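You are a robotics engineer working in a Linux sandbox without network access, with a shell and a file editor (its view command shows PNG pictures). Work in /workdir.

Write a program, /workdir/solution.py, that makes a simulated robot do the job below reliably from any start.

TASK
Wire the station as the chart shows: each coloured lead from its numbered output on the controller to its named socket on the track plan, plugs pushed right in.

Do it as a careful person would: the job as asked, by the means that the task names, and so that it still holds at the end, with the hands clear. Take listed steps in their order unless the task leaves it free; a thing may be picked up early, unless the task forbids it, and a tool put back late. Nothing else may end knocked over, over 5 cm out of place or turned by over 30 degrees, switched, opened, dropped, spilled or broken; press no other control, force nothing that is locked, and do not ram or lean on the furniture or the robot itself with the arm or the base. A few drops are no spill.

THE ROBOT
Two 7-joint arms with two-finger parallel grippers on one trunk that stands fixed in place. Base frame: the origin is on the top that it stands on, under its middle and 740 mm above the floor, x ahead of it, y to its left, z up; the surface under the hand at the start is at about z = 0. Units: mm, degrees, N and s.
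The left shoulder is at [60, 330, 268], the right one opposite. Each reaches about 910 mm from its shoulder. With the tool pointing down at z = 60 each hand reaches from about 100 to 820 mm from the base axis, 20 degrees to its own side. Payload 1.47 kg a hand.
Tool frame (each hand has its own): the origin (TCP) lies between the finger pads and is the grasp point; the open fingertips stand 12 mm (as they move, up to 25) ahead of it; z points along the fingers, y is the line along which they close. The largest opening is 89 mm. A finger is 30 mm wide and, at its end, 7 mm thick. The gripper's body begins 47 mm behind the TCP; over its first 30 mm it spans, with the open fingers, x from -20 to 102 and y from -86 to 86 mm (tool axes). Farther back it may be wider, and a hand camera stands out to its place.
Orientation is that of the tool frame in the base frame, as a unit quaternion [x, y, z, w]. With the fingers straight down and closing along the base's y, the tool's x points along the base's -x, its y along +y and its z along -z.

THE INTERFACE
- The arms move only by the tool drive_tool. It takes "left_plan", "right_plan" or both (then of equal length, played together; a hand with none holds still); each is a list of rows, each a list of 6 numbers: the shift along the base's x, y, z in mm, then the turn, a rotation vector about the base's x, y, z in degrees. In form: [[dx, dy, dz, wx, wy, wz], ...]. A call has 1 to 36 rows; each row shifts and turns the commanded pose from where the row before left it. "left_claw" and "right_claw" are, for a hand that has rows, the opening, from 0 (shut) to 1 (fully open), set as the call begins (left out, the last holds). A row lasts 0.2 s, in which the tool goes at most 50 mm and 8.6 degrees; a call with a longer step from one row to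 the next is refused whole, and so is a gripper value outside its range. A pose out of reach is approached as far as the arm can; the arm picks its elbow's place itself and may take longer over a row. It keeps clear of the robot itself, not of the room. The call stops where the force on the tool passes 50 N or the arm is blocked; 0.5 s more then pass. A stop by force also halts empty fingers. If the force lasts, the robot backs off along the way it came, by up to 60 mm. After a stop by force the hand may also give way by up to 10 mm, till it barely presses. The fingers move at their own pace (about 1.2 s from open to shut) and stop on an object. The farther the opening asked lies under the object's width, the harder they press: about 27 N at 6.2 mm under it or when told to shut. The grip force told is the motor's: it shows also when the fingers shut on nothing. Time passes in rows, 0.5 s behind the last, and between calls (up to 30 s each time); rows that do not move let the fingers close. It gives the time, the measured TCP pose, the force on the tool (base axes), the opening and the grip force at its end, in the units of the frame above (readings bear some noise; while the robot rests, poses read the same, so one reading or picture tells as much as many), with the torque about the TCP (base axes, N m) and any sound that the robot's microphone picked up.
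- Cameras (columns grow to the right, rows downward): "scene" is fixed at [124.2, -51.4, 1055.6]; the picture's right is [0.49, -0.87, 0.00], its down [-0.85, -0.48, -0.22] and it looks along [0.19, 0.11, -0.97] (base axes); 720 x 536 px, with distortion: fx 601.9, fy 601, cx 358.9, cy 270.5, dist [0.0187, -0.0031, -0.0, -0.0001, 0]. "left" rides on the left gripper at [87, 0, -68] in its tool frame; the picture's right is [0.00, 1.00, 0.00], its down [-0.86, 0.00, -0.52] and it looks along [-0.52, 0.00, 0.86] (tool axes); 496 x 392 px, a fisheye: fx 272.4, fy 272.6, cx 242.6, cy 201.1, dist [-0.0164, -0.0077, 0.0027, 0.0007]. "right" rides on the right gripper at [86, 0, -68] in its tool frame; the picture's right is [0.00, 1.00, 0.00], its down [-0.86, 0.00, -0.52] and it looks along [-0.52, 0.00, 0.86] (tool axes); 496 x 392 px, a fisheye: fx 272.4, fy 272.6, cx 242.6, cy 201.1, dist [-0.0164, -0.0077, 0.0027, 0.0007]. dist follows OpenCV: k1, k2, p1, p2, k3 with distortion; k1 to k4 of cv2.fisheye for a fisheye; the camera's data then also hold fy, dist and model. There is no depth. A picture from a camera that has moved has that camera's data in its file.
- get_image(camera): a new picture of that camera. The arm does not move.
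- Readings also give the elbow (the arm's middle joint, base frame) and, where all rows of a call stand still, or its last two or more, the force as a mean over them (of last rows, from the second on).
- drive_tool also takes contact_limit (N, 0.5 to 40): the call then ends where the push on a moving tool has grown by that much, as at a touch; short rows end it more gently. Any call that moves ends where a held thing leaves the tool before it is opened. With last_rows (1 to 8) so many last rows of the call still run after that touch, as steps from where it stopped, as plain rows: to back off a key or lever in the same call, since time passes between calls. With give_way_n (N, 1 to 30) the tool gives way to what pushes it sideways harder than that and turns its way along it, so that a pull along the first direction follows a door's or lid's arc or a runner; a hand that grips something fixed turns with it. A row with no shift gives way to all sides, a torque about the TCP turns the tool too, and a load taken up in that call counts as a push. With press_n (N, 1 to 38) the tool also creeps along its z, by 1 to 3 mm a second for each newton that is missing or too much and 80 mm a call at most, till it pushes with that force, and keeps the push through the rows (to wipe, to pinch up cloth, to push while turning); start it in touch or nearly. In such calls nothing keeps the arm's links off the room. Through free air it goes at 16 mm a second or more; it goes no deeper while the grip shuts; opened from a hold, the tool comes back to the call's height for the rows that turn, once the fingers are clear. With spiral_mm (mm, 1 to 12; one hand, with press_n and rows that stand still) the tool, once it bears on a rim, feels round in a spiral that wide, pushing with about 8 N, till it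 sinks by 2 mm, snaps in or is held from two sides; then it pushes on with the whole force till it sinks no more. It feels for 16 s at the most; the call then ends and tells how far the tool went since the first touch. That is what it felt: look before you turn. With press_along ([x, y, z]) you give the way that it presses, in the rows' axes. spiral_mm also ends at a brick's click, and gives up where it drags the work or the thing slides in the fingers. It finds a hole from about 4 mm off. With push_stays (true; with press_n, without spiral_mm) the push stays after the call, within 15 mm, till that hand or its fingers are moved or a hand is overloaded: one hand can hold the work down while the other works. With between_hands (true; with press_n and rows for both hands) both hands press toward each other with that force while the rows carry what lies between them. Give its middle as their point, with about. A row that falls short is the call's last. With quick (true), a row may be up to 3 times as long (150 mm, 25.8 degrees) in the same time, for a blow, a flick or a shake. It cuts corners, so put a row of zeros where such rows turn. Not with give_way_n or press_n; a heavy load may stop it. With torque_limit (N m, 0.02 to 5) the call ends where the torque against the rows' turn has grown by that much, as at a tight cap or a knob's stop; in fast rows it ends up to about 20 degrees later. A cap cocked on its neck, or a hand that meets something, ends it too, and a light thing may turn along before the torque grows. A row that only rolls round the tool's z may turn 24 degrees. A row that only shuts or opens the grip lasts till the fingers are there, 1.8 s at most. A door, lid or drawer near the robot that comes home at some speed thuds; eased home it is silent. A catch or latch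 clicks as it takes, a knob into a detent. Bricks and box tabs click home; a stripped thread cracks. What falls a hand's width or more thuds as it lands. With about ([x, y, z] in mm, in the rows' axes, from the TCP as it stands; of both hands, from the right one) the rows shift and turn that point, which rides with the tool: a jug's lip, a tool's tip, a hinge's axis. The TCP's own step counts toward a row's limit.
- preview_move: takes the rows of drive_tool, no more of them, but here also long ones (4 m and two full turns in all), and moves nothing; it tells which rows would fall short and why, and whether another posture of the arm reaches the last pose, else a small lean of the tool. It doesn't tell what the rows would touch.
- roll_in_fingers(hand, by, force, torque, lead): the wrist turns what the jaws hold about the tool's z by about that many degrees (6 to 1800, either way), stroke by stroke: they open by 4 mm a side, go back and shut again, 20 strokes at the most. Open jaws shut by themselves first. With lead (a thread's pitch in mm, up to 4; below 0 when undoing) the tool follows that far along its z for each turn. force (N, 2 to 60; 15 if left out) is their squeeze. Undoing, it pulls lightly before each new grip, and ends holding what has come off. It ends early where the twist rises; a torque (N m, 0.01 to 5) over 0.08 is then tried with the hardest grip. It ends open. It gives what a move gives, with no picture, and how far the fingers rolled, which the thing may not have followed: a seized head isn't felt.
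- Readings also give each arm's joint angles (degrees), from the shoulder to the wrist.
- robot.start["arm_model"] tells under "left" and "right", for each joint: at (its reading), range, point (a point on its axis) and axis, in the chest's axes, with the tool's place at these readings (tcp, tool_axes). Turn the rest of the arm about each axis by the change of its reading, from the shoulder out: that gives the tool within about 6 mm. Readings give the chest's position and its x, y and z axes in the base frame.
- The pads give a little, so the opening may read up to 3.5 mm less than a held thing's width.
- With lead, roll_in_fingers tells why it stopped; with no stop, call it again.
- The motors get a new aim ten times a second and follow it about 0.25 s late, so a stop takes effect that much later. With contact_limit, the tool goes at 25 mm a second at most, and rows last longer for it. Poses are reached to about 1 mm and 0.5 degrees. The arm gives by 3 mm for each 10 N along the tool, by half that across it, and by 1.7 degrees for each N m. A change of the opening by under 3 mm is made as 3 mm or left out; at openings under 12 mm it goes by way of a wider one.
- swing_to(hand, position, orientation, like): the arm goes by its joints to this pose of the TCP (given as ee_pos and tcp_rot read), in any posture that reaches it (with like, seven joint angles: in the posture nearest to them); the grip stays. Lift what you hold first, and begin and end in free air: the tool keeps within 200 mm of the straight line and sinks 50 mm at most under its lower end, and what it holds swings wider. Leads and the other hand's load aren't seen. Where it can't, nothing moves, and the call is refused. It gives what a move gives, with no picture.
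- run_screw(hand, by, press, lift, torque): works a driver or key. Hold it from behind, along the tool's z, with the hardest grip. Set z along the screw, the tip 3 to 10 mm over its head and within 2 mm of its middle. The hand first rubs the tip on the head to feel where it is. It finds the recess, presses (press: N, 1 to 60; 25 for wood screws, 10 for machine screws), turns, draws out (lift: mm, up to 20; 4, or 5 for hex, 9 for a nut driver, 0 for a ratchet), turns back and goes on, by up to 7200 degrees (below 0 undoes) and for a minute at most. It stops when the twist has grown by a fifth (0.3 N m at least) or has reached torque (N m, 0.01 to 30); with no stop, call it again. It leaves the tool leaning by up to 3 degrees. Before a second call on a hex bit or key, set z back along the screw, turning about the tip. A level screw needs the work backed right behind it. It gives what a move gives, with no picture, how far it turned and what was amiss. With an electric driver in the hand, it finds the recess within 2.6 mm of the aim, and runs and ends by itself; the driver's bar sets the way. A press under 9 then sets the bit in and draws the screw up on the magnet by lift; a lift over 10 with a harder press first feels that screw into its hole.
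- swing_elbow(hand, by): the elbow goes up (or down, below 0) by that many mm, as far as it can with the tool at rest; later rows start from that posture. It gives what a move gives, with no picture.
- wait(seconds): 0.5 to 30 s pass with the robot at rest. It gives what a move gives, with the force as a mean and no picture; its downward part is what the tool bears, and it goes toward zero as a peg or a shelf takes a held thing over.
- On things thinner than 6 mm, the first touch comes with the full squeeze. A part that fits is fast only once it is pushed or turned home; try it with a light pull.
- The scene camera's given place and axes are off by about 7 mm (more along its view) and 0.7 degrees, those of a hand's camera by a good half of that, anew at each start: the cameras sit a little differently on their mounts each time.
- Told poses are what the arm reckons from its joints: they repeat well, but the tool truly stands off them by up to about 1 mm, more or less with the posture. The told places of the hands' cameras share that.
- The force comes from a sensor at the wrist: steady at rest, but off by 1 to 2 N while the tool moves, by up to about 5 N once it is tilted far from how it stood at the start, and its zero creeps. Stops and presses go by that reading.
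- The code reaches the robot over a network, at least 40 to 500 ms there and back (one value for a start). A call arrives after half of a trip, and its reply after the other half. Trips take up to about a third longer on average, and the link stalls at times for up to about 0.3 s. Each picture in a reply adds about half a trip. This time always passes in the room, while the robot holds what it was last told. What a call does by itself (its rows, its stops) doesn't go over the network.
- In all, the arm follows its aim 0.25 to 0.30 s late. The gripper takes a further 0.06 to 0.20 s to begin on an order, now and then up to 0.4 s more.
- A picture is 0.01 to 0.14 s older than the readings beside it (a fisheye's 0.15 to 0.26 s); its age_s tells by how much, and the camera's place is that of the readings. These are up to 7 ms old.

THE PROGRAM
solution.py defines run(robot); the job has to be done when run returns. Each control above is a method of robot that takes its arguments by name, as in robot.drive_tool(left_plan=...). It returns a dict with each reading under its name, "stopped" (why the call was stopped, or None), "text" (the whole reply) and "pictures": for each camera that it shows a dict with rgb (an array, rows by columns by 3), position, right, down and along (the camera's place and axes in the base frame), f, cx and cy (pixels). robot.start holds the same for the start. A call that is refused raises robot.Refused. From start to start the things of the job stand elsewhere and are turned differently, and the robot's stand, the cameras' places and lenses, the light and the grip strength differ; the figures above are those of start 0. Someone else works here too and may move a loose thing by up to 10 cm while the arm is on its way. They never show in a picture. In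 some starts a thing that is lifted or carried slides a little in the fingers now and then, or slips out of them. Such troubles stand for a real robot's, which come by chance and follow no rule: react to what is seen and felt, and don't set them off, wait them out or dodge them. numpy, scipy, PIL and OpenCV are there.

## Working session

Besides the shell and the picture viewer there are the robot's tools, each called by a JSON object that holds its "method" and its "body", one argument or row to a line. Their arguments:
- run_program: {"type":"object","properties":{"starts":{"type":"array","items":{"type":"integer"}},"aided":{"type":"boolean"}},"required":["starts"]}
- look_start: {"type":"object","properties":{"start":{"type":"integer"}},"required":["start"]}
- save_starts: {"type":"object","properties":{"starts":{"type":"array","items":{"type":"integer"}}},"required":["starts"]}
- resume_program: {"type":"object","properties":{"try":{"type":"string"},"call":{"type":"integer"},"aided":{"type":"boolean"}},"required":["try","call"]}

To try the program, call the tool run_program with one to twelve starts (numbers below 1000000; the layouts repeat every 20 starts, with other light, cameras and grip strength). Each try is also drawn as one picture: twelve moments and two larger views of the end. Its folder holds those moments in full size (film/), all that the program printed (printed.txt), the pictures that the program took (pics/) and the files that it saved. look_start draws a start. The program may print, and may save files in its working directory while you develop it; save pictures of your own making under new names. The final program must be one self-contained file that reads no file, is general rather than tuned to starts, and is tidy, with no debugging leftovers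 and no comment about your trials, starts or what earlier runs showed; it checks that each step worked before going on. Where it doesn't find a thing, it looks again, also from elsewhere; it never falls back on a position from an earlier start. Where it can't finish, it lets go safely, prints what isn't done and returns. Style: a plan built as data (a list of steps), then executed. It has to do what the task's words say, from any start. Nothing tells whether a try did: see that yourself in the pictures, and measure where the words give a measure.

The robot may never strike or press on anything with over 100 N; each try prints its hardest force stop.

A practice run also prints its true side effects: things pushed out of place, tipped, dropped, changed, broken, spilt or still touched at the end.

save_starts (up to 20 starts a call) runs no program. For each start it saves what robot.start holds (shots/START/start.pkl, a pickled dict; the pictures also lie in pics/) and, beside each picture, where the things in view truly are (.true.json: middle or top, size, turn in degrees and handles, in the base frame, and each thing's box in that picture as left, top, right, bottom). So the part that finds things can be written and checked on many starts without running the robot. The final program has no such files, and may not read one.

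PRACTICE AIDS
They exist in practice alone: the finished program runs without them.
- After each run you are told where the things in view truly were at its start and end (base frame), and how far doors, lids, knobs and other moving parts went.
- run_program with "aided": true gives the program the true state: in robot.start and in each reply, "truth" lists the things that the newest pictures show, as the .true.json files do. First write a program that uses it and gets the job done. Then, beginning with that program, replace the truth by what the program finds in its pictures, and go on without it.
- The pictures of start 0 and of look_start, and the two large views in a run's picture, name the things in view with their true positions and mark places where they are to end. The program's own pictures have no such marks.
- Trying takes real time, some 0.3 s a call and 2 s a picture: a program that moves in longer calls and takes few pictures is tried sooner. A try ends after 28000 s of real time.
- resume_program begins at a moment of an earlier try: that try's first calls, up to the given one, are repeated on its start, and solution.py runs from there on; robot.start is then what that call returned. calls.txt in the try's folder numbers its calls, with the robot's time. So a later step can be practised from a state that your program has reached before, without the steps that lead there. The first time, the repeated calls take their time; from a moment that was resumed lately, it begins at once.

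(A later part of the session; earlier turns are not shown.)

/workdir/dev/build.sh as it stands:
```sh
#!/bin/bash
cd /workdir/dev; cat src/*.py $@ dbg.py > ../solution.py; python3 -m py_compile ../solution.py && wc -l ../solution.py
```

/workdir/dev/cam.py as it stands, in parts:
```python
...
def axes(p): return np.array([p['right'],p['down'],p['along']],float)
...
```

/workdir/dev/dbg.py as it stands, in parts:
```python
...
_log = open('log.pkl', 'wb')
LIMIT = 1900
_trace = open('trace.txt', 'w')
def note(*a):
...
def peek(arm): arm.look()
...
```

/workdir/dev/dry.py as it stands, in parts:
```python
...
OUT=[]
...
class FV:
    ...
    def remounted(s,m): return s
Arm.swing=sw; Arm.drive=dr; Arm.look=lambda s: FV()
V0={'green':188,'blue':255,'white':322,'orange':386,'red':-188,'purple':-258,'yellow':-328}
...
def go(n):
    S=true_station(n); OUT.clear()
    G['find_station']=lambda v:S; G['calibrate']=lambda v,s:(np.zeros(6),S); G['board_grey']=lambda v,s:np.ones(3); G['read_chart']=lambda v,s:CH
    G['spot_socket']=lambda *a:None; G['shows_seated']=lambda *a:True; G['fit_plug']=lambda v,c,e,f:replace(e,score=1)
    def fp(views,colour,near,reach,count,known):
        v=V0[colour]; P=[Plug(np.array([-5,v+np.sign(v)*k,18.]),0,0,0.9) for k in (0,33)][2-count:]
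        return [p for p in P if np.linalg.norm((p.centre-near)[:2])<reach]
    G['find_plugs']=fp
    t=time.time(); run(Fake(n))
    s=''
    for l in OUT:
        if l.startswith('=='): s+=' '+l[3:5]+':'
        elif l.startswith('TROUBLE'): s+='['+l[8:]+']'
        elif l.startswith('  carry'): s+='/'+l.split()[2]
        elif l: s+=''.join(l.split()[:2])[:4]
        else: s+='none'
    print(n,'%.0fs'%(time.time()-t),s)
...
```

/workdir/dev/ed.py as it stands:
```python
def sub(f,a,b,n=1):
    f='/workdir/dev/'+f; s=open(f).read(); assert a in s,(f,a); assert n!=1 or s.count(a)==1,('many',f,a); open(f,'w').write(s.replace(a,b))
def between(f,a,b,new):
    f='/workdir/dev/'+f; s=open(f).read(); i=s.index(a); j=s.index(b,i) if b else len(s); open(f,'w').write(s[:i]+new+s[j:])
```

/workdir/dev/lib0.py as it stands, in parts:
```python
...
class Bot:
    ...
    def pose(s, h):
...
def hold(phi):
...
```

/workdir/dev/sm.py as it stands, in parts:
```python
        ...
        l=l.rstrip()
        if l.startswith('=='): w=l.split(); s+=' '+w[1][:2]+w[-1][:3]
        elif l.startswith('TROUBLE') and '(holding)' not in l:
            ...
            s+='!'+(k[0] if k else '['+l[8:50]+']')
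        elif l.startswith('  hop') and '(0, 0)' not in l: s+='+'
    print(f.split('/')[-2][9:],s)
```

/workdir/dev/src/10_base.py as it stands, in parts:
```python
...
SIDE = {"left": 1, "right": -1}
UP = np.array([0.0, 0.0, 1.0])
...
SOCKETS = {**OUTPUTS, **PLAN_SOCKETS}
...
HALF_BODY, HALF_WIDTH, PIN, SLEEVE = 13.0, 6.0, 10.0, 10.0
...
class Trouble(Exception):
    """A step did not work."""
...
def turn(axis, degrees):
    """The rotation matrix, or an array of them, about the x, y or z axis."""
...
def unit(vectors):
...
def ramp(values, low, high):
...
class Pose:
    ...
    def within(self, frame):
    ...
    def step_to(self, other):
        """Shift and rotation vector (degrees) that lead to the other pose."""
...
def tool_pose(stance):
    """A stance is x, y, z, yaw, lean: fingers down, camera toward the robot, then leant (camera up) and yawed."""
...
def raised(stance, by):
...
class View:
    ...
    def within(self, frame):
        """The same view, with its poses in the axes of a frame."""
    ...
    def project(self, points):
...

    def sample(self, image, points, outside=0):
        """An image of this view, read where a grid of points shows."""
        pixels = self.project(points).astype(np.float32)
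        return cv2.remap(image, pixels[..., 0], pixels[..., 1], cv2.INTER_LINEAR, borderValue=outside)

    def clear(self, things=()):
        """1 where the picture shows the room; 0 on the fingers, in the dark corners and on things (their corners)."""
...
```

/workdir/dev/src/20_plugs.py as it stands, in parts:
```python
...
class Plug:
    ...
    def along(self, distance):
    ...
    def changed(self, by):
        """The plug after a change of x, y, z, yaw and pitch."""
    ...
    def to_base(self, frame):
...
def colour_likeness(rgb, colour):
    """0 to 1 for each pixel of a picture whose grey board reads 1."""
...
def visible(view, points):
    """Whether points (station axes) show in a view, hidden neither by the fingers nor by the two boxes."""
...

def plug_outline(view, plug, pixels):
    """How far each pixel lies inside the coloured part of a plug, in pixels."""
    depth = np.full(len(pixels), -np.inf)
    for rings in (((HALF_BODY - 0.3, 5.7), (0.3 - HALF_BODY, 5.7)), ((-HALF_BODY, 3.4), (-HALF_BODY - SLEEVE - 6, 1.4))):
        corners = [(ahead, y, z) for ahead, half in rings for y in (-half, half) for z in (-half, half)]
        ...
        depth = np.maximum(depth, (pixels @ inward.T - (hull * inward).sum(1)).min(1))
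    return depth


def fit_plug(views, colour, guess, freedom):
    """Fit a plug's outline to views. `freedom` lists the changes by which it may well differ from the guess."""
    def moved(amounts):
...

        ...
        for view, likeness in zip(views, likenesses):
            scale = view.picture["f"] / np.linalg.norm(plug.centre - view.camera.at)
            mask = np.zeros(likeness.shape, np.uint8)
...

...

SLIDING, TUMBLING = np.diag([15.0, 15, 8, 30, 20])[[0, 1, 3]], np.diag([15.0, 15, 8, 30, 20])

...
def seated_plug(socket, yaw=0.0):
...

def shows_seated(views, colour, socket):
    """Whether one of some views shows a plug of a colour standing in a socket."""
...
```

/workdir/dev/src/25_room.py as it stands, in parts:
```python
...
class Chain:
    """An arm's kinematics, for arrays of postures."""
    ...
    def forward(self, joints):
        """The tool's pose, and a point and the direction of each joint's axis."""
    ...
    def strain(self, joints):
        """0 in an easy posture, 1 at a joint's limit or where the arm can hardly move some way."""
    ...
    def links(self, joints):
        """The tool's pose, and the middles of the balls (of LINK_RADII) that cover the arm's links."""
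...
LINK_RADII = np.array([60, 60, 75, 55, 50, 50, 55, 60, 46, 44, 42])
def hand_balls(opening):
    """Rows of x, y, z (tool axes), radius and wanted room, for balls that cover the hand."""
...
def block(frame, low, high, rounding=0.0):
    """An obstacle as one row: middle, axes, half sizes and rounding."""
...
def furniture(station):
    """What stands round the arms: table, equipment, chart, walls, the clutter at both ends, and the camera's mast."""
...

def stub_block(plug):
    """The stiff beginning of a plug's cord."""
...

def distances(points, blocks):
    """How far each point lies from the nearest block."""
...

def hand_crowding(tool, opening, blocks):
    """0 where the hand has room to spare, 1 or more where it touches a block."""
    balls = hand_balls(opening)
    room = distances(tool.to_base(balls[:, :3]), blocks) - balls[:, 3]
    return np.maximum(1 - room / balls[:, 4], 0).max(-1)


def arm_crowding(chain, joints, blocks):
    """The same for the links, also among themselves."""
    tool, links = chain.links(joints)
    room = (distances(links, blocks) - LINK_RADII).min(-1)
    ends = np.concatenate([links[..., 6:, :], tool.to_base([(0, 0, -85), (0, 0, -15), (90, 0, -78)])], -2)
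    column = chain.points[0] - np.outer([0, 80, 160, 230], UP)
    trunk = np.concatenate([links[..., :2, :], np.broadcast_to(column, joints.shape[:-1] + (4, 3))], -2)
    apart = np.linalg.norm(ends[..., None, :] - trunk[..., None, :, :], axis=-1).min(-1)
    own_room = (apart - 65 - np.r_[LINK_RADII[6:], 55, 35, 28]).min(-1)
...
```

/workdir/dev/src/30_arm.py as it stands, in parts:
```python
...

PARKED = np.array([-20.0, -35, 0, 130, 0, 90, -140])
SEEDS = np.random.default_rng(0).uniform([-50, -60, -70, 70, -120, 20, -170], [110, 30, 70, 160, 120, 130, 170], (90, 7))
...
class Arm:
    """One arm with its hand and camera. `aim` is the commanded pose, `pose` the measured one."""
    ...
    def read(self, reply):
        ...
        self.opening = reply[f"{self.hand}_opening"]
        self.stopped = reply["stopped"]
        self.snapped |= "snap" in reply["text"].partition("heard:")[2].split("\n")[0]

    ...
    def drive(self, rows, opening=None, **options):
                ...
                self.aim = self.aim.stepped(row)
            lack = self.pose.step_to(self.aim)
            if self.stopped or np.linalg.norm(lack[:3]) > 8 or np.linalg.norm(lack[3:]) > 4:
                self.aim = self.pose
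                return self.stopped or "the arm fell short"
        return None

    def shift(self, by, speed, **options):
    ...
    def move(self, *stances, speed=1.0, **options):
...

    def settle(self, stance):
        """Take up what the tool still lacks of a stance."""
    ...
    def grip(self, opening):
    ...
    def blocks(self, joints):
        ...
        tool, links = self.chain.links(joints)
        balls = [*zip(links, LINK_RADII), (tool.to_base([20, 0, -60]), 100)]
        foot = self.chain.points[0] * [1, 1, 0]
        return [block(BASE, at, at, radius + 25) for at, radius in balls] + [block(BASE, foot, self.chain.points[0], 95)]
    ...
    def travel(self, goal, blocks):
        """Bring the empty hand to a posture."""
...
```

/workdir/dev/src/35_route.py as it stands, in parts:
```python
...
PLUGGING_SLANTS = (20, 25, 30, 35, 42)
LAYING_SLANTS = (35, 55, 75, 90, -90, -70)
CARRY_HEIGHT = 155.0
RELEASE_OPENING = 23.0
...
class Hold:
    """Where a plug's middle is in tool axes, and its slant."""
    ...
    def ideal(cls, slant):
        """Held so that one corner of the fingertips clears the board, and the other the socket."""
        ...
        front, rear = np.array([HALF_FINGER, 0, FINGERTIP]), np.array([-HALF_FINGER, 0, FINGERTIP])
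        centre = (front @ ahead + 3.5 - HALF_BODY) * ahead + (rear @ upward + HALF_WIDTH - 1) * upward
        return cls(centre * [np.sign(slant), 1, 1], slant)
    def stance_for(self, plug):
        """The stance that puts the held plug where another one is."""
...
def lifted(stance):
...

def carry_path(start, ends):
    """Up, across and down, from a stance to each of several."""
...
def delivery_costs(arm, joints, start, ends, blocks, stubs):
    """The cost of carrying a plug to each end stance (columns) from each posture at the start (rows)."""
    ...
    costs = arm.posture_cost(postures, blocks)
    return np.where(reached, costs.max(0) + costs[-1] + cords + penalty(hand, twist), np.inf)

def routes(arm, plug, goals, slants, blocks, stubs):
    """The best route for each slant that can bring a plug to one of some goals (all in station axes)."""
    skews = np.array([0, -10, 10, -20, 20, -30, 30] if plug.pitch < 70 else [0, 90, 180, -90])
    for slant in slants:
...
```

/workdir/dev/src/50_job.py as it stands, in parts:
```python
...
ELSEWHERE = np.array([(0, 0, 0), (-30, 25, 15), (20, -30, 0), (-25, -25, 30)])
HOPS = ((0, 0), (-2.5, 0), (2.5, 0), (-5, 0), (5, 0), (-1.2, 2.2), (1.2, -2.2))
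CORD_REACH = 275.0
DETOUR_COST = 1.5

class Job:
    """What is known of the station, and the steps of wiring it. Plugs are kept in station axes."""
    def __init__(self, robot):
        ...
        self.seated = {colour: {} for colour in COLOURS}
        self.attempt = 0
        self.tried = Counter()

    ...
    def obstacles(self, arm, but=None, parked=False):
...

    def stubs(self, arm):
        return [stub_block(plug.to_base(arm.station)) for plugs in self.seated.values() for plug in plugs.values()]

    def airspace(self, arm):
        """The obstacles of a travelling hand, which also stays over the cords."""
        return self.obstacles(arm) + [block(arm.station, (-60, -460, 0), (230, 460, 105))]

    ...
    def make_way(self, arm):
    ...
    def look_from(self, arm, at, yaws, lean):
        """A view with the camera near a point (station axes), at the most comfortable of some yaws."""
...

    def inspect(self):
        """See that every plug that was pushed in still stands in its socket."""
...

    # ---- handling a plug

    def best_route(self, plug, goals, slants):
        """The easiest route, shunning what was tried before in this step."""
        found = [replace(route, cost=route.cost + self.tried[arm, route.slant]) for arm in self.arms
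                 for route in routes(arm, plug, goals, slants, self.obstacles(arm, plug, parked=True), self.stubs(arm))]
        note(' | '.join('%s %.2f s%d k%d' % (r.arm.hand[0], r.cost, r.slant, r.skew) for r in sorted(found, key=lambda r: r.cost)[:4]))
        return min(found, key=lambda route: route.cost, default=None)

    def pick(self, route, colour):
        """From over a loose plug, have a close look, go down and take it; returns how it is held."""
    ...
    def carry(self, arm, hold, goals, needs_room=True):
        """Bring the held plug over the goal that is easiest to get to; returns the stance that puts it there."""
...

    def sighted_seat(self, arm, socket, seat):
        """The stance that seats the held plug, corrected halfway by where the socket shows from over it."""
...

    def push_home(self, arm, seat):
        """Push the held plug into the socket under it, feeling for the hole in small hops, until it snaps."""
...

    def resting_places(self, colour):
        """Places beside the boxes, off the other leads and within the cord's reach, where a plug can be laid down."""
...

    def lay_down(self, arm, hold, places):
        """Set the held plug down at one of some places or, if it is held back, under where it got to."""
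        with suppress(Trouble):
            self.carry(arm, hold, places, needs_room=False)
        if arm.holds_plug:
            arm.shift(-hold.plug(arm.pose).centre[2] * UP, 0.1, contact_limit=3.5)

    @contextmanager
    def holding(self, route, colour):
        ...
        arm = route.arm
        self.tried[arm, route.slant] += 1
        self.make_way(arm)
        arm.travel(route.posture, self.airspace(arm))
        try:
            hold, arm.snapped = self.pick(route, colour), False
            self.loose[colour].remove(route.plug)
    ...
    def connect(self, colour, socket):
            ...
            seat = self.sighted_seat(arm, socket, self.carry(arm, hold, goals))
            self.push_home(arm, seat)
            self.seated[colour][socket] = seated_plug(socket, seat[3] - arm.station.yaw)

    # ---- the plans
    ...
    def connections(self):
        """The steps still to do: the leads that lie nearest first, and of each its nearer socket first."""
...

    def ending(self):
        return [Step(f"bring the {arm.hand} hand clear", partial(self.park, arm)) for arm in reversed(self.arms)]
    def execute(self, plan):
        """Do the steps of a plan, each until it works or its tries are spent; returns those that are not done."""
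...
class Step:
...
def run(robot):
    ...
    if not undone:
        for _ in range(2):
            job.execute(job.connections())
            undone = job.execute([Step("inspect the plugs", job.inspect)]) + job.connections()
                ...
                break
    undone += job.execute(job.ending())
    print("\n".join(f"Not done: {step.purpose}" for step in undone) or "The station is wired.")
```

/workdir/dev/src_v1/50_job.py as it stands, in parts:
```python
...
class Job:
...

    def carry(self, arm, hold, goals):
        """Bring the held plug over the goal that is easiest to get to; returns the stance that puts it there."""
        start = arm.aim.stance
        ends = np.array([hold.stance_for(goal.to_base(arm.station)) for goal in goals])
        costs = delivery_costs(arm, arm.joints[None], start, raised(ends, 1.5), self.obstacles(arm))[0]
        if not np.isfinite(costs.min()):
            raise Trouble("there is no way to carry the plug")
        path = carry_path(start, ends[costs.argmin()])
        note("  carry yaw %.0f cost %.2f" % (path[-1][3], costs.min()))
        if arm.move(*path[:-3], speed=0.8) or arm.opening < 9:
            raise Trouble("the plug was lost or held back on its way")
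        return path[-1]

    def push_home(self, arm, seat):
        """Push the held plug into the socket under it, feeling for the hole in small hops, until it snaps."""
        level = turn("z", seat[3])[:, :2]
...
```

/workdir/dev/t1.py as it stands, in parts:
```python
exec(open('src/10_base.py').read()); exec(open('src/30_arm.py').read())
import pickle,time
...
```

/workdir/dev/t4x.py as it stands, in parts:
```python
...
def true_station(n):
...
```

```bash
cd /workdir/dev && python3 - <<'E'
exec(open('load.py').read())
st=pickle.load(open('/workdir/shots/0/start.pkl','rb'))
c=Chain(st,'left')
for goal in ([330,430,330,60,0],[330,430,330,30,0],[340,420,330,0,0]):
  for j1 in (50,65):
    g=tool_pose(goal)
    def f(x):
        t=c.forward(np.r_[j1,x])[0]; s=t.step_to(g); return np.r_[s[:3]/5,s[3:]]
    r=least_squares(f,[-30,-70,120,-30,90,-120.]); j=np.r_[j1,r.x]; print(goal,j.round(),c.links(j)[1][2].round(),'%.2f'%c.strain(j),round(r.cost,2))
E
grep -h "swing" ../runs/016_start2[0168]/trace.txt | sed 's/.*t[0-9]* \([lr]\) swing.*J \[\([^]]*\)\].*/\2/' | tr -d ',' | awk '{for(i=1;i<=7;i++){s[i]+=$i;q[i]+=$i*$i}} END{for(i=1;i<=7;i++) printf "%.0f±%.0f ", s[i]/NR, sqrt(q[i]/NR-(s[i]/NR)^2); print NR}'
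```

```text
[330, 430, 330, 60, 0] [  50.  -59.  -40.  130.  -34.  100. -100.] [-62. 528. 454.] 0.00 0.0
[330, 430, 330, 60, 0] [ 65. -70. -41. 128. -42. 110. -89.] [-20. 582. 405.] 0.00 0.0
[330, 430, 330, 30, 0] [  50.  -59.  -40.  130.  -34.  100. -130.] [-62. 528. 454.] 0.00 0.0
[330, 430, 330, 30, 0] [  65.  -70.  -41.  128.  -42.  110. -119.] [-19. 582. 405.] 0.00 0.0
[340, 420, 330, 0, 0] [  50.  -56.  -40.  129.  -32.   98. -160.] [-56. 520. 465.] 0.37 0.0
[340, 420, 330, 0, 0] [  65.  -67.  -42.  128.  -41.  107. -149.] [-16. 576. 418.] 0.00 0.0
29±54 -22±39 -15±53 134±17 -14±28 80±17 -118±33 559
```

```bash
cd /workdir/dev && python3 - <<'E'
exec(open('load.py').read())
from t4x import true_station
st=pickle.load(open('/workdir/shots/0/start.pkl','rb'))
C={h:Chain(st,h) for h in SIDE}; S=[true_station(n) for n in range(20)]
for j in (PARKED,[55,-35,-75,115,-25,70,-120],[55,-30,-80,110,-25,65,-120],[55,-35,-70,120,-30,75,-120],[50,-35,-65,120,-30,80,-120],[45,-35,-65,120,-30,85,-130]):
    j=np.array(j,float); c=C['left']; t,L=c.links(j); print(j,t.at.round(),t.axes[:,2].round(2),'elbow',L[2].round(),'wrist',L[7].round(),'strain %.2f'%c.strain(j),
      [round(float(max(max(arm_crowding(C[h],j,furniture(s)),hand_crowding(C[h].forward(j)[0],89,furniture(s))) for s in S)),2) for h in SIDE])
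E
```

```text
[ -20.  -35.    0.  130.    0.   90. -140.] [320. 425. 333.] [-0.08 -0.03 -1.  ] elbow [-58. 287. 538.] wrist [269. 406. 586.] strain 0.00 [0.0, 0.0]
[  55.  -35.  -75.  115.  -25.   70. -120.] [462. 566. 274.] [ 0.16 -0.13 -0.98] elbow [ 11. 488. 516.] wrist [349. 583. 506.] strain 0.00 [0.0, 4.49]
[  55.  -30.  -80.  110.  -25.   65. -120.] [474. 628. 295.] [ 0.23 -0.02 -0.97] elbow [ 23. 473. 526.] wrist [346. 609. 518.] strain 0.00 [0.0, 5.62]
[  55.  -35.  -70.  120.  -30.   75. -120.] [440. 528. 254.] [ 0.02 -0.06 -1.  ] elbow [ 12. 484. 518.] wrist [359. 539. 499.] strain 0.00 [0.0, 0.98]
[  50.  -35.  -65.  120.  -30.   80. -120.] [416. 532. 268.] [-0.02 -0.04 -1.  ] elbow [ -0. 475. 521.] wrist [346. 536. 517.] strain 0.00 [0.0, 0.87]
[  45.  -35.  -65.  120.  -30.   85. -130.] [375. 559. 263.] [-0.11 -0.05 -0.99] elbow [-13. 470. 521.] wrist [327. 560. 517.] strain 0.00 [0.0, 3.17]
```

```bash
cd /workdir/dev && python3 - <<'E'
exec(open('load.py').read())
from t4x import true_station
st=pickle.load(open('/workdir/shots/0/start.pkl','rb'))
C={h:Chain(st,h) for h in SIDE}; S=[true_station(n) for n in range(20)]
for j in ([50,-40,-50,120,-30,90,-120],[50,-40,-50,115,-30,90,-120],[45,-40,-50,120,-30,95,-130],[50,-40,-55,120,-30,95,-130],[50,-45,-50,125,-35,95,-130]):
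    j=np.array(j,float); c=C['left']; t,L=c.links(j); print(j,t.at.round(),t.axes[:,2].round(2),'elbow',L[2].round(),'wrist',L[7].round(),'strain %.2f'%c.strain(j),
      [round(float(max(max(arm_crowding(C[h],j,furniture(s)),hand_crowding(C[h].forward(j)[0],89,furniture(s))) for s in S)),2) for h in SIDE])
E
```

```text
[  50.  -40.  -50.  120.  -30.   90. -120.] [402. 460. 324.] [-0.02  0.01 -1.  ] elbow [-14. 480. 514.] wrist [332. 468. 573.] strain 0.00 [0.4, 0.4]
[  50.  -40.  -50.  115.  -30.   90. -120.] [415. 476. 356.] [ 0.05  0.   -1.  ] elbow [-14. 480. 514.] wrist [327. 483. 599.] strain 0.00 [1.45, 1.45]
[  45.  -40.  -50.  120.  -30.   95. -130.] [367. 490. 319.] [-0.11  0.02 -0.99] elbow [-27. 473. 514.] wrist [319. 491. 573.] strain 0.00 [0.15, 0.15]
[  50.  -40.  -55.  120.  -30.   95. -130.] [372. 486. 300.] [-0.15 -0.02 -0.99] elbow [-13. 484. 512.] wrist [335. 497. 556.] strain 0.00 [0.0, 0.0]
[  50.  -45.  -50.  125.  -35.   95. -130.] [366. 472. 299.] [-0.11  0.06 -0.99] elbow [-27. 496. 499.] wrist [319. 471. 553.] strain 0.00 [0.0, 0.0]
```

```bash
cd /workdir/dev && cp -r src src_v2 && python3 - <<'E'
from ed import *
A,R,J,P,M='src/30_arm.py','src/35_route.py','src/50_job.py','src/20_plugs.py','src/25_room.py'
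sub(A,'PARKED = np.array([-20.0, -35, 0, 130, 0, 90, -140])','PARKED = np.array([50.0, -40, -55, 120, -30, 95, -130])  # the wide side of the shoulder is turned from the board\nFELL_SHORT = "the arm fell short"')
sub(A,'''        self.stopped = reply["stopped"]
''','''        self.stopped = reply["stopped"] or (FELL_SHORT if "out of reach" in reply["text"] else None)
''')
sub(A,'''            lack = self.pose.step_to(self.aim)
            if self.stopped or np.linalg.norm(lack[:3]) > 8 or np.linalg.norm(lack[3:]) > 4:
                self.aim = self.pose
                return self.stopped or "the arm fell short"
''','''            if self.stopped or np.linalg.norm(self.aim.at - self.pose.at) > 8:
                self.aim = self.pose
                return self.stopped or FELL_SHORT
''')
sub(A,'''    def settle(self, stance):''','''    def can_pass(self, stances):
        """Whether the robot's own checks let the tool go through some stances."""
        goals = [tool_pose(stance) for stance in stances]
        rows = [start.step_to(goal).tolist() for start, goal in zip([self.aim] + goals, goals)]
        with suppress(self.robot.Refused):
            return f"{self.hand} hand would fall short" not in self.robot.preview_move(**{f"{self.hand}_plan": rows})
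        return False

    def settle(self, stance):''')
sub(A,'''        balls = [*zip(links, LINK_RADII), (tool.to_base([20, 0, -60]), 100)]
''','''        housing = self.chain.points[1] - self.side * 75 * self.chain.forward(joints)[2][1]
        balls = [*zip(links, LINK_RADII), (housing, 65), (tool.to_base([20, 0, -60]), 100)]
''')
between(M,'def stub_block','def distances','''def cord_block(plug):
    """Where the cord of a seated plug rises."""
    return block(plug.frame, (-HALF_BODY - 65, 0, 0), (0, 0, 0))


''')
between(M,'def hand_crowding','def arm_crowding','''def hand_crowding(tool, opening, blocks):
    """0 where the hand has room to spare, 1 or more where it touches a block."""
    balls = hand_balls(opening)
    room = distances(tool.to_base(balls[:, :3]), blocks) - balls[:, 3]
    return np.maximum(1 - room / balls[:, 4], 0).max(-1)


def cord_nearness(tool, cords):
    """About how many of some cords the shut hand may catch on."""
    balls = hand_balls(2 * HALF_WIDTH)
    centres = tool.to_base(balls[:, :3])
    return sum(ramp((distances(centres, [cord]) - balls[:, 3]).min(-1), 25, -10) for cord in cords)


''')
sub(R,'stubs','cords',0)
sub(R,'''    cords = np.minimum(hand_crowding(tool_pose(ends), 12, blocks + cords), 2) ** 2 / 3
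''','''    snags = 0.5 * cord_nearness(tool_pose(ends), cords)
''')
sub(R,'costs[-1] + cords + penalty','costs[-1] + snags + penalty')
sub(R,'front @ ahead + 3.5 - HALF_BODY','front @ ahead + 4 - HALF_BODY')
sub(R,'''def carry_path(''','''def drawn_back(stance):
    return stance - np.r_[tool_pose(stance).axes[:, 2] * 40, 0, 0]


def carry_path(''')
between(P,'def shows_seated',None,'''def standing_height(view, colour, plug):
    """How far over its seat a plug shows in a low view, and how well its outline fits there (0 to 1)."""
    toward = view.camera.at - plug.centre
    if unit(toward)[2] > 0.8 or np.linalg.norm(toward) > 330 or not visible(view, plug.centre[None])[0]:
        return 0.0, 0.0
    pixels = pixels_round(view, plug.along([HALF_BODY - 2, -HALF_BODY - 6]), 11)
    seen = colour_likeness(view.rgb, colour)[pixels[:, 1], pixels[:, 0]]
    shifts = [height * UP + aside * unit(np.cross(UP, toward)) for height in np.arange(-3, 11, 0.5) for aside in (-1, 0, 1)]
    fits = [overlap(drawn(view, plug.changed(np.r_[shift, 0, 0]), pixels, 0.5), seen) for shift in shifts]
    return shifts[np.argmax(fits)][2], max(fits)


''')
sub(P,'''def plug_outline(view, plug, pixels):
    """How far each pixel lies inside the coloured part of a plug, in pixels."""''','''def pixels_round(view, ends, radius):
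    """Column and row of the clear pixels that show what lies within a radius of the line between two points."""
    mask = np.zeros(view.rgb.shape[:2], np.uint8)
    cv2.line(mask, *view.project(ends).round().astype(int).tolist(), 1, int(2 * radius * view.scale(ends.mean(0))))
    return np.argwhere(mask * view.clear())[:, ::-1]


def drawn(view, plug, pixels, blur):
    """How much of each pixel the coloured part of a plug covers, with blurred edges."""''')
sub(P,'''    return depth


''','''    return 0.5 + 0.5 * np.tanh(depth / (2 * blur))


def overlap(expected, seen):
    return np.minimum(expected, seen).sum() / (np.maximum(expected, seen).sum() + 20)


''')
between(P,'''            scale = view.picture["f"]''','SLIDING, TUMB','''            scale = view.scale(plug.centre)
            pixels = pixels_round(view, plug.along([HALF_BODY - 4, -HALF_BODY]), HALF_WIDTH + 1 + margin)
            seen = cv2.GaussianBlur(likeness, (0, 0), blur * scale + 0.3)[pixels[:, 1], pixels[:, 0]]
            patches.append((view, pixels, seen, scale))

        def misses(values):
            return np.concatenate([(drawn(view, moved(values), pixels, 0.5 + 0.6 * blur * scale) - seen) / scale
                                   for view, pixels, seen, scale in patches] + [values])

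        amounts = least_squares(lambda values: misses(values - 1), amounts + 1, diff_step=0.01, max_nfev=25).x - 1
    plug = moved(amounts)
    return replace(plug, score=min(overlap(drawn(view, plug, pixels, 0.5), seen) for view, pixels, seen, _ in patches))


''')
sub('src/10_base.py','''    def sample(self''','''    def scale(self, point):
        """Pixels to the mm at a point."""
        return self.picture["f"] / np.linalg.norm(point - self.camera.at)

    def sample(self''')
sub(J,'HOPS = ((0, 0), (-2.5, 0), (2.5, 0), (-5, 0), (5, 0), (-1.2, 2.2), (1.2, -2.2))','''LOW_VIEWPOINTS = [(x, side * y, -side * yaw) for x, y, yaw in ((150, 270, 90), (20, 250, 65), (-90, 130, 35), (-110, 40, 0))
                  for side in (1, -1)]
HOPS = ((0, 0), (-2.5, 0), (-0.5, 2.3), (-0.5, -2.3), (2.5, 0), (-5, 0), (5, 0), (-3, 2.3), (-3, -2.3))''')
sub(J,'DETOUR_COST = 1.5','DETOUR_COST = 2.0')
sub(J,'''        self.attempt = 0
''','''        self.proud = {}  # by colour and socket, how high each plug shows that does not look right in
        self.tolerated = dict.fromkeys(SOCKETS, 3.4)  # how high a plug that is right in may show
        self.attempt = 0
''')
between(J,'    def stubs','    def airspace','''    def cords(self, arm, but=None):
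        return [cord_block(plug.to_base(arm.station))
                for plugs in self.seated.values() for plug in plugs.values() if plug is not but]

''')
sub(J,'''        return self.obstacles(arm) + [block(arm.station, (-60, -460, 0), (230, 460, 105))]''','''        return self.obstacles(arm) + self.cords(arm) + [block(arm.station, (-60, -460, 0), (230, 460, 105))]''')
between(J,'    def inspect','    # ---- handling','''    def low_views(self):
        """Views of the boxes from all round, each by the nearer arm that can get there."""
        views = []
        for x, y, yaw in LOW_VIEWPOINTS[::2] + LOW_VIEWPOINTS[1::2]:
            for arm in sorted(self.arms, key=lambda arm: -arm.side * y):
                with suppress(Trouble):
                    views.append(self.look_from(arm, (x, y, 190), [yaw], -30).within(arm.station))
                    break
        if len(views) < len(LOW_VIEWPOINTS) / 2:
            raise Trouble("too few viewpoints can be reached")
        return views

    def inspect(self):
        """See that every plug that was pushed in still stands in its socket, and right in."""
        views, self.proud = self.low_views(), {}
        for colour, plugs in self.seated.items():
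            for socket, plug in list(plugs.items()):
                heights, fits = np.array([standing_height(view, colour, plug) for view in views]).T
                height = np.median(heights[fits >= min(0.85 * fits.max(), 0.7)])
                note("  seated?", colour, socket, "%.1f" % height, " ".join("%.1f/%.2f" % pair for pair in zip(heights, fits) if pair[1]))
                if fits.max() < 0.45:
                    self.loose[colour].append(plugs.pop(socket))
                elif height > self.tolerated[socket]:
                    self.proud[colour, socket] = height

''')
between(J,'''        found = [replace(route, cost''','''        note(' | ''','''        found = [replace(route, cost=route.cost + self.tried[arm] / 2 + self.tried[arm, route.slant]) for arm in self.arms
                 for route in routes(arm, plug, goals, slants, self.obstacles(arm, plug, parked=True), self.cords(arm, plug))]
''')
sub(J,'''    def pick(self''','''    def set_out(self, route):
        """Bring the hand over the plug of a route."""
        self.tried.update([route.arm, (route.arm, route.slant)])
        self.make_way(route.arm)
        route.arm.travel(route.posture, self.airspace(route.arm))

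    def pick(self''')
sub(J,'''        self.tried[arm, route.slant] += 1
        self.make_way(arm)
        arm.travel(route.posture, self.airspace(arm))
        try:
            hold, arm''','''        self.set_out(route)
        try:
            hold, arm''')
between(J,'    def carry','    def sighted_seat','''    def carry(self, arm, hold, goals):
        """Bring the held plug over the goal that is easiest to get to; returns the stance that puts it there."""
        start = arm.aim.stance
        ends = np.array([hold.stance_for(goal.to_base(arm.station)) for goal in goals])
        costs = delivery_costs(arm, arm.joints[None], start, raised(ends, 1.5), self.obstacles(arm), self.cords(arm))[0]
        paths = (carry_path(start, ends[index]) for index in np.argsort(costs)[:6] if np.isfinite(costs[index]))
        path = next((path for path in paths if arm.can_pass([*path, drawn_back(path[-1]), lifted(drawn_back(path[-1]))])), None)
        if path is None:
            raise Trouble("there is no way to carry the plug")
        note("  carry yaw %.0f cost %.2f" % (path[-1][3], costs.min()), "best %.0f" % ends[costs.argmin()][3])
        if arm.move(*path[:-3], speed=0.7, contact_limit=15) or not arm.holds_plug:
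            raise Trouble("the plug was lost or held back on its way")
        return path[-1]

''')
between(J,'    def push_home','    def resting_places','''    def sweep(self, arm, seat):
        """Brush any cord off the socket with the pin of the held plug."""
        spiral = [np.r_[turn("z", angle)[:2, 0] * min(angle / 60, 10), 0, 0, 0] for angle in range(0, 1000, 45)]
        if not arm.move(raised(seat, PIN + 6), speed=0.15, contact_limit=8):
            arm.move(*raised(seat + spiral, PIN + 1.8), speed=0.2, contact_limit=3)
            arm.shift(5 * UP, 0.1)

    def push(self, arm, seat, force):
        """Push the held plug down with a force; returns how high over its seat it stays."""
        arm.shift((seat[2] - 22 - arm.aim.at[2]) * UP, 0.035, contact_limit=force)
        note("    push", force, "short %.1f" % (arm.pose.at[2] - seat[2]), ((arm.pose.at - seat[:3]) @ turn("z", seat[3])[:, :2]).round(1), "SNAP" * arm.snapped)
        return arm.pose.at[2] - seat[2]

    def push_home(self, arm, seat):
        """Push the held plug into the socket under it, feeling for the hole in small hops, until it snaps."""
        for hop in HOPS:
            over = raised(seat + np.r_[turn("z", seat[3])[:, :2] @ hop, 0, 0], PIN + 5)
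            if arm.move(over, speed=0.15, contact_limit=8) == FELL_SHORT:
                break
            arm.settle(over)
            note("  hop", hop)
            mouth = min(self.push(arm, seat, 3.5), PIN + 1.5)
            self.push(arm, seat, 9)
            entered = arm.snapped or self.push(arm, seat, 16) < mouth - 1.5
            if entered:
                self.push(arm, seat, 28)
            if arm.snapped:
                return
            peek(arm)
            arm.shift((over[2] - arm.aim.at[2]) * UP, 0.1)
            if entered or not arm.holds_plug:
                break
        raise Trouble("the plug does not go in")

    def let_go(self, arm):
        """Open the fingers, draw them off the plug and rise."""
        arm.grip(max(arm.opening, RELEASE_OPENING))
        back = drawn_back(arm.aim.stance)
        for goal in (back, back, lifted(back)):
            if np.linalg.norm(goal[:3] - arm.aim.at) > 3:
                arm.shift(goal[:3] - arm.aim.at, 0.2, contact_limit=6)
        peek(arm)

''')
between(J,'    def lay_down','    @contextmanager','''    def lay_down(self, arm, hold, places):
        """Set the held plug down at one of some places or, if it is held back, under where it got to."""
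        with suppress(Trouble):
            self.carry(arm, hold, places)
        if arm.holds_plug:
            arm.shift(-hold.plug(arm.pose).centre[2] * UP, 0.1, contact_limit=3.5)

''')
sub(J,'''            self.push_home(arm, seat)
            self.seated[colour][socket] = seated_plug(socket, seat[3] - arm.station.yaw)
''','''            if self.attempt:
                self.sweep(arm, seat)
            self.push_home(arm, seat)
            self.seated[colour][socket] = seated_plug(socket, seat[3] - arm.station.yaw)

    def press(self, colour, socket):
        """Take hold of a plug that stands proud of its socket and push it right in."""
        note("== press", colour, socket)
        plug, height = self.seated[colour][socket], self.proud[colour, socket]
        route = self.best_route(plug, [replace(plug, yaw=plug.yaw + skew) for skew in QUARTER_TURNS], PLUGGING_SLANTS)
        if route is None:
            raise Trouble(f"no hand can take the {colour} plug where it stands")
        arm = route.arm
        seat = Hold.ideal(route.slant).stance_for(replace(plug, yaw=plug.yaw + route.skew).to_base(arm.station))
        stance = raised(seat, height)
        self.set_out(route)
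        arm.move(lifted(drawn_back(stance)), opening=RELEASE_OPENING)
        try:
            if arm.move(drawn_back(stance), stance, speed=0.2, contact_limit=6):
                raise Trouble("the fingers met something over the plug")
            arm.settle(stance)
            arm.grip(0)
            peek(arm)
            if not arm.holds_plug:
                raise Trouble("the fingers did not close on the plug")
            arm.snapped = False
            self.push(arm, seat, 28)
        finally:
            self.let_go(arm)
        if not arm.snapped and height < 5.5:  # it was right in already, and only shows high
            self.tolerated[socket] = height + 1
''')
sub(R,'else [0, 90, 180, -90])','else QUARTER_TURNS)')
sub(R,'CARRY_HEIGHT = 155.0','QUARTER_TURNS = (0, 90, 180, -90)\nCARRY_HEIGHT = 155.0')
sub(J,'''    def ending(self):''','''    def pressings(self):
        return [Step(f"push the {colour} plug right into {socket}", partial(self.press, colour, socket))
                for colour, socket in self.proud]

    def ending(self):''')
between(J,'''        for _ in range(2):
''','    undone += job.execute(job.ending','''        work = job.connections()
        for _ in range(4):
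            job.execute(work)
            undone = job.execute([Step("inspect the plugs", job.inspect)])
            work = job.connections() + job.pressings()
            if not work:
                break
        undone += work
''')
sub('dry.py',"G['shows_seated']=lambda *a:True","G['standing_height']=lambda *a:(0,1); Arm.can_pass=lambda *a:True")
sub('dry.py',"Arm.look=lambda s: FV()","Arm.look=lambda s: (OUT.append('LOOK'+s.hand[0]) if abs(s.pose.stance[4]+30)<1 and s.pose.at[2]>160 else 0, FV())[1]")
sub('dry.py',"        elif l: s+=","        elif l.startswith('LOOK'): s+=l[4].upper()\n        elif l: s+=")
E
./build.sh; (python3 dry.py 0 1 2 3 4 5 6 7 8 9 & python3 dry.py 10 11 12 13 14 15 16 17 18 19; wait) | grep -v "The station is wired" | sort -n | cut -c1-330
```

```text
1409 ../solution.py
0 23s  re:r0.1/-2 re:r0.0/-32 gr:r0.1/-47 gr:l0.0/-2 bl:r0.1/-2 bl:l0.3/73 pu:l0.3/-17 pu:r0.1/-62 wh:l0.1/13 wh:l0.4/-62 ye:r0.7/-92 ye:r0.0/-17 or:l0.3/-47 or:l0.2/-17LLLLRRRR
1 24s  re:r0.2/-1 re:r0.0/-1 gr:r0.1/-46 gr:l0.0/-16 bl:l0.2/29 bl:l0.3/74 pu:l0.1/-1 pu:r0.1/-61 wh:l0.1/-1 wh:l0.3/-1 ye:r0.6/-76 ye:r0.0/14 or:l0.2/-46 or:l0.2/-1LLLLRRRR
2 25s  re:r0.1/-1 re:r0.0/-31 gr:r0.1/-46 gr:l0.0/-1 bl:l0.0/14 bl:l0.3/89 pu:l0.3/-16 pu:r0.1/-61 wh:l0.1/14 wh:l0.4/-1 ye:r0.7/-106 ye:r0.0/-16 or:l0.3/-61 or:l0.2/-16LLLLRRRR
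3 25s  re:l0.1/14 re:r0.0/-1 gr:r0.2/-16 gr:l0.1/44 bl:l1.1/59 bl:l0.3/74 pu:l0.1/14 pu:l0.1/29 wh:l0.4/-1 wh:l0.2/-1 ye:l0.7/74 ye:r0.3/14 or:l0.3/14 or:l0.7/29LLLLRRRR
4 25s  re:r0.2/4 re:r0.1/4 gr:r0.1/-41 gr:l0.0/4 bl:l0.0/19 bl:l0.3/79 pu:l0.3/-11 pu:r0.1/-56 wh:l0.0/-11 wh:l0.3/49 ye:r0.7/-86 ye:r0.0/-11 or:l0.1/-56 or:l0.2/-11LLLLRRRR
5 24s  re:r0.1/-2 re:r0.0/-17 gr:r0.1/-47 gr:l0.0/13 bl:r0.1/13 bl:l0.3/73 pu:l0.1/-2 pu:r0.1/-62 wh:l0.5/28 wh:l0.2/-2 ye:r0.6/-77 ye:r0.0/-2 or:l0.3/-47 or:l0.2/-2LLLLRRRR
6 23s  re:r0.1/-17 re:l0.1/28 gr:r0.2/-47 gr:l0.0/13 bl:l0.6/43 bl:l0.3/73 pu:r0.0/-17 pu:l0.1/28 wh:l0.2/13 wh:l0.3/43 ye:r0.6/-77 ye:r0.1/-2 or:l0.3/13 or:l0.3/13LLLLRRRR
7 26s  re:l0.1/15 re:r0.2/75 gr:r0.2/-15 gr:l0.2/45 bl:l1.3/60 bl:l0.3/75 pu:l0.2/15 pu:l0.1/30 wh:l0.8/-15 wh:l0.2/-0 ye:l0.7/75 ye:r0.2/-0 or:l0.3/15 or:l1.0/30LLLLRRRR
8 23s  re:l0.2/-0 re:r0.0/-0 gr:r0.2/-45 gr:l0.0/30 bl:l0.8/60 bl:l0.3/75 pu:l0.1/15 pu:l0.1/30 wh:l0.3/-0 wh:l0.3/45 ye:r0.6/-75 ye:r0.1/15 or:l0.3/15 or:l0.5/15LLLLRRRR
9 23s  re:r0.1/-2 re:r0.0/-32 gr:r0.1/-47 gr:l0.0/-2 bl:r0.1/-2 bl:l0.3/73 pu:l0.3/-17 pu:r0.1/-62 wh:l0.1/13 wh:l0.5/-2 ye:r0.6/-77 ye:r0.1/-17 or:l0.3/-62 or:l0.2/-2LLLLRRRR
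10 23s  re:r0.2/-0 re:r0.0/-30 gr:r0.1/-45 gr:l0.0/15 bl:r0.1/-0 bl:l0.3/75 pu:l0.3/-15 pu:r0.2/-45 wh:l0.1/15 wh:l0.4/-0 ye:r0.6/-75 ye:r0.0/-15 or:l0.2/-60 or:l0.2/-15LLLLRRRR
11 24s  re:r0.1/-2 re:r0.0/-17 gr:l0.1/-47 gr:l0.0/-2 bl:l0.0/13 bl:l0.3/73 pu:l0.3/-17 pu:r0.1/-62 wh:l0.1/13 wh:l0.3/-2 ye:r0.7/-92 ye:r0.0/-17 or:l0.2/-47 or:l0.2/-17LLLLRRRR
12 24s  re:l0.2/-0 re:r0.0/-15 gr:r0.1/-45 gr:l0.0/15 bl:r0.1/-0 bl:l0.3/75 pu:l0.1/-0 pu:r0.1/-60 wh:l0.3/30 wh:l0.2/-0 ye:r0.6/-75 ye:r0.0/0 or:l0.3/-45 or:l0.2/0LLLLRRRR
13 25s  re:l0.2/1 re:r0.0/-14 gr:r0.1/-44 gr:l0.0/16 bl:r0.1/16 bl:l0.3/76 pu:l0.1/1 pu:r0.1/-59 wh:l0.3/31 wh:l0.3/46 ye:r0.6/-74 ye:r0.0/1 or:l0.4/-44 or:l0.2/1LLLLRRRR
14 26s  re:r0.1/-0 re:r0.1/-45 gr:r0.1/-45 gr:l0.3/105 bl:r0.2/-15 bl:l0.3/75 pu:r1.1/-45 pu:r0.2/-60 wh:l0.2/15 wh:l0.2/-0 ye:r0.5/-75 ye:r0.2/-15 or:l0.1/-60 or:l0.3/-15LLLLRRRR
15 24s  re:r0.2/-2 re:r0.0/-2 gr:l0.1/-47 gr:l0.0/-2 bl:l0.0/13 bl:l0.3/73 pu:l0.3/-17 pu:r0.1/-62 wh:l0.1/-17 wh:l0.4/-2 ye:r0.7/-77 ye:r0.0/-17 or:l0.3/-47 or:l0.2/-17LLLLRRRR
16 24s  re:r0.2/-13 re:r0.0/2 gr:r0.1/-43 gr:l0.0/2 bl:l0.0/17 bl:l0.3/77 pu:l0.3/-13 pu:r0.2/-58 wh:l0.1/-13 wh:l0.4/47 ye:r0.7/-73 ye:r0.0/-13 or:l0.2/-58 or:l0.2/-13LLLLRRRR
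17 23s  re:l0.1/18 re:l0.1/48 gr:l0.6/93 gr:l0.1/18 bl:l0.9/78 bl:l0.4/93 pu:r0.0/3 pu:l0.1/33 wh:l0.3/18 wh:l0.1/3 ye:l0.7/78 ye:r0.6/3 or:l0.4/-57 or:l0.8/3LLLLRRRR
18 24s  re:r0.1/-5 re:r0.0/-20 gr:r0.1/-50 gr:l0.0/10 bl:r0.1/-5 bl:l0.4/85 pu:l0.3/-20 pu:r0.1/-65 wh:l0.2/-20 wh:l0.4/-5 ye:r0.6/-80 ye:r0.0/-5 or:l0.2/-50 or:l0.5/-20LLLLRRRR
19 24s  re:r0.2/-2 re:r0.0/-17 gr:r0.1/-47 gr:l0.0/13 bl:r0.1/13 bl:l0.3/73 pu:l0.1/-2 pu:r0.1/-62 wh:l0.4/28 wh:l0.2/-2 ye:r0.5/-77 ye:r0.1/-2 or:l0.3/-47 or:l0.2/-2LLLLRRRR
```

```bash
cd /workdir/dev; cat state.py; tail -12 ../runs/016_start24/calls.txt | cut -c1-110; grep -n "look #121" -B2 -A3 ../runs/016_start24/trace.txt | cut -c1-120
```

```text
# python3 state.py run  -> python code that restores the calibration of a run into `job`
import sys,pickle,glob,numpy as np
def calib(run):
    from load import entries
    L=entries(run); out={}
    for e in L: out[e['hand']]=(e['mount'].round(4).tolist(),e['grey'].round(2).tolist(),e['station'][0].round(3).tolist(),float(np.degrees(np.arctan2(e['station'][1][1,0],e['station'][1][0,0]))))
    return out
if __name__=='__main__':
    print('CALIB=',{r:calib(r) for r in sys.argv[1:]})
    print('''def restored(robot, run):
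    job = Job(robot)
    for arm in job.arms:
        m, g, at, yaw = CALIB[run][arm.hand]
        arm.mount, arm.grey, arm.station = np.array(m), np.array(g), Pose(np.array(at), turn("z", yaw))
    return job
''')
602 1031.2 s get_image
603 1033.3 s swing_to
604 1034.3 s wait
605 1034.4 s get_image
606 1036.9 s swing_to
607 1038.0 s wait
608 1038.1 s get_image
609 1039.3 s swing_to
610 1040.4 s wait
611 1040.5 s get_image
612 1042.3 s swing_to
613 1043.7 s swing_to
688-   .594 t1020 r n=5 {'contact_limit': 6} at 229.5 -100.9 108.6 err 0.9 0.4 -0.2/0.9 F -1.9 -2.1 -0.9 op 23.1 J [71, 
689-   .595 t1023 r n=6 {'contact_limit': 6} at 229.1 -101.4 155.2 err 0.5 -0.1 0.2/0.9 F -2.0 -1.7 -0.5 op 23.1 J [72, 
690:   .597 r look #121
691-   .598 t1026 r swing at 336.7 -258.7 235.3 J [26, -29, 5, 143, -20, 78, -95] off 0.5 
692-   .599 t1028 r swing at 320.6 -424.8 333.9 J [-19, -35, 0, 130, 0, 90, -140] off 0.7 
693-   .600 t1030 l swing at 453.7 136.4 182.0 J [14, 4, 6, 120, 13, 66, -132] off 3.3 
```

```bash
cd /workdir/dev && cat > inject.py <<'E'
# test harness: lifts two seated plugs and drops one plug per run
_ph, _carry, _init = Job.push_home, Job.carry, Job.__init__
def _i(self, robot):
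    _init(self, robot); self.rng = np.random.default_rng(int(abs(robot.start['pictures']['scene']['position'][0]) * 1000))
    self.lifts = set(self.rng.choice(14, 2, replace=False).tolist()); self.drop = int(self.rng.integers(14)); self.n = 0; self.c = 0
def _p(self, arm, seat):
    _ph(self, arm, seat)
    if self.n in self.lifts:
        z = arm.pose.at[2]
        arm.shift(UP * (seat[2] + 5.5 - arm.aim.at[2]), 0.05); note('INJECT lift %.1f F %s' % (arm.pose.at[2] - z, arm.force))
    self.n += 1
def _c(self, arm, hold, goals):
    self.c += 1
    if self.c - 1 == self.drop:
        move = arm.move
        def m(*st, **o):
            del arm.move
            k = int(self.rng.integers(3, len(st) - 1)); move(*st[:k], **o); arm.grip(20); arm.grip(0); note('INJECT drop', k, arm.pose.within(arm.station).at.round())
            return 'left the tool'
        arm.move = m
    return _carry(self, arm, hold, goals)
Job.__init__, Job.push_home, Job.carry = _i, _p, _c
E
sed -i 's/^LIMIT = 1900/LIMIT = 2300/' dbg.py; ./build.sh inject.py; python3 - <<'E'
from ed import *
sub('sm.py',"        elif l.startswith('  hop')","        elif l.startswith('INJECT'): s+='<'+l.split()[1]+'>'\n        elif l.startswith('  hop')")
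sub('sm.py',"s+=' '+w[1][:2]+w[-1][:3]","s+=' '+('P' if w[1]=='press' else w[1][:2])+w[-1][:3]")
E
```

```text
1431 ../solution.py
```

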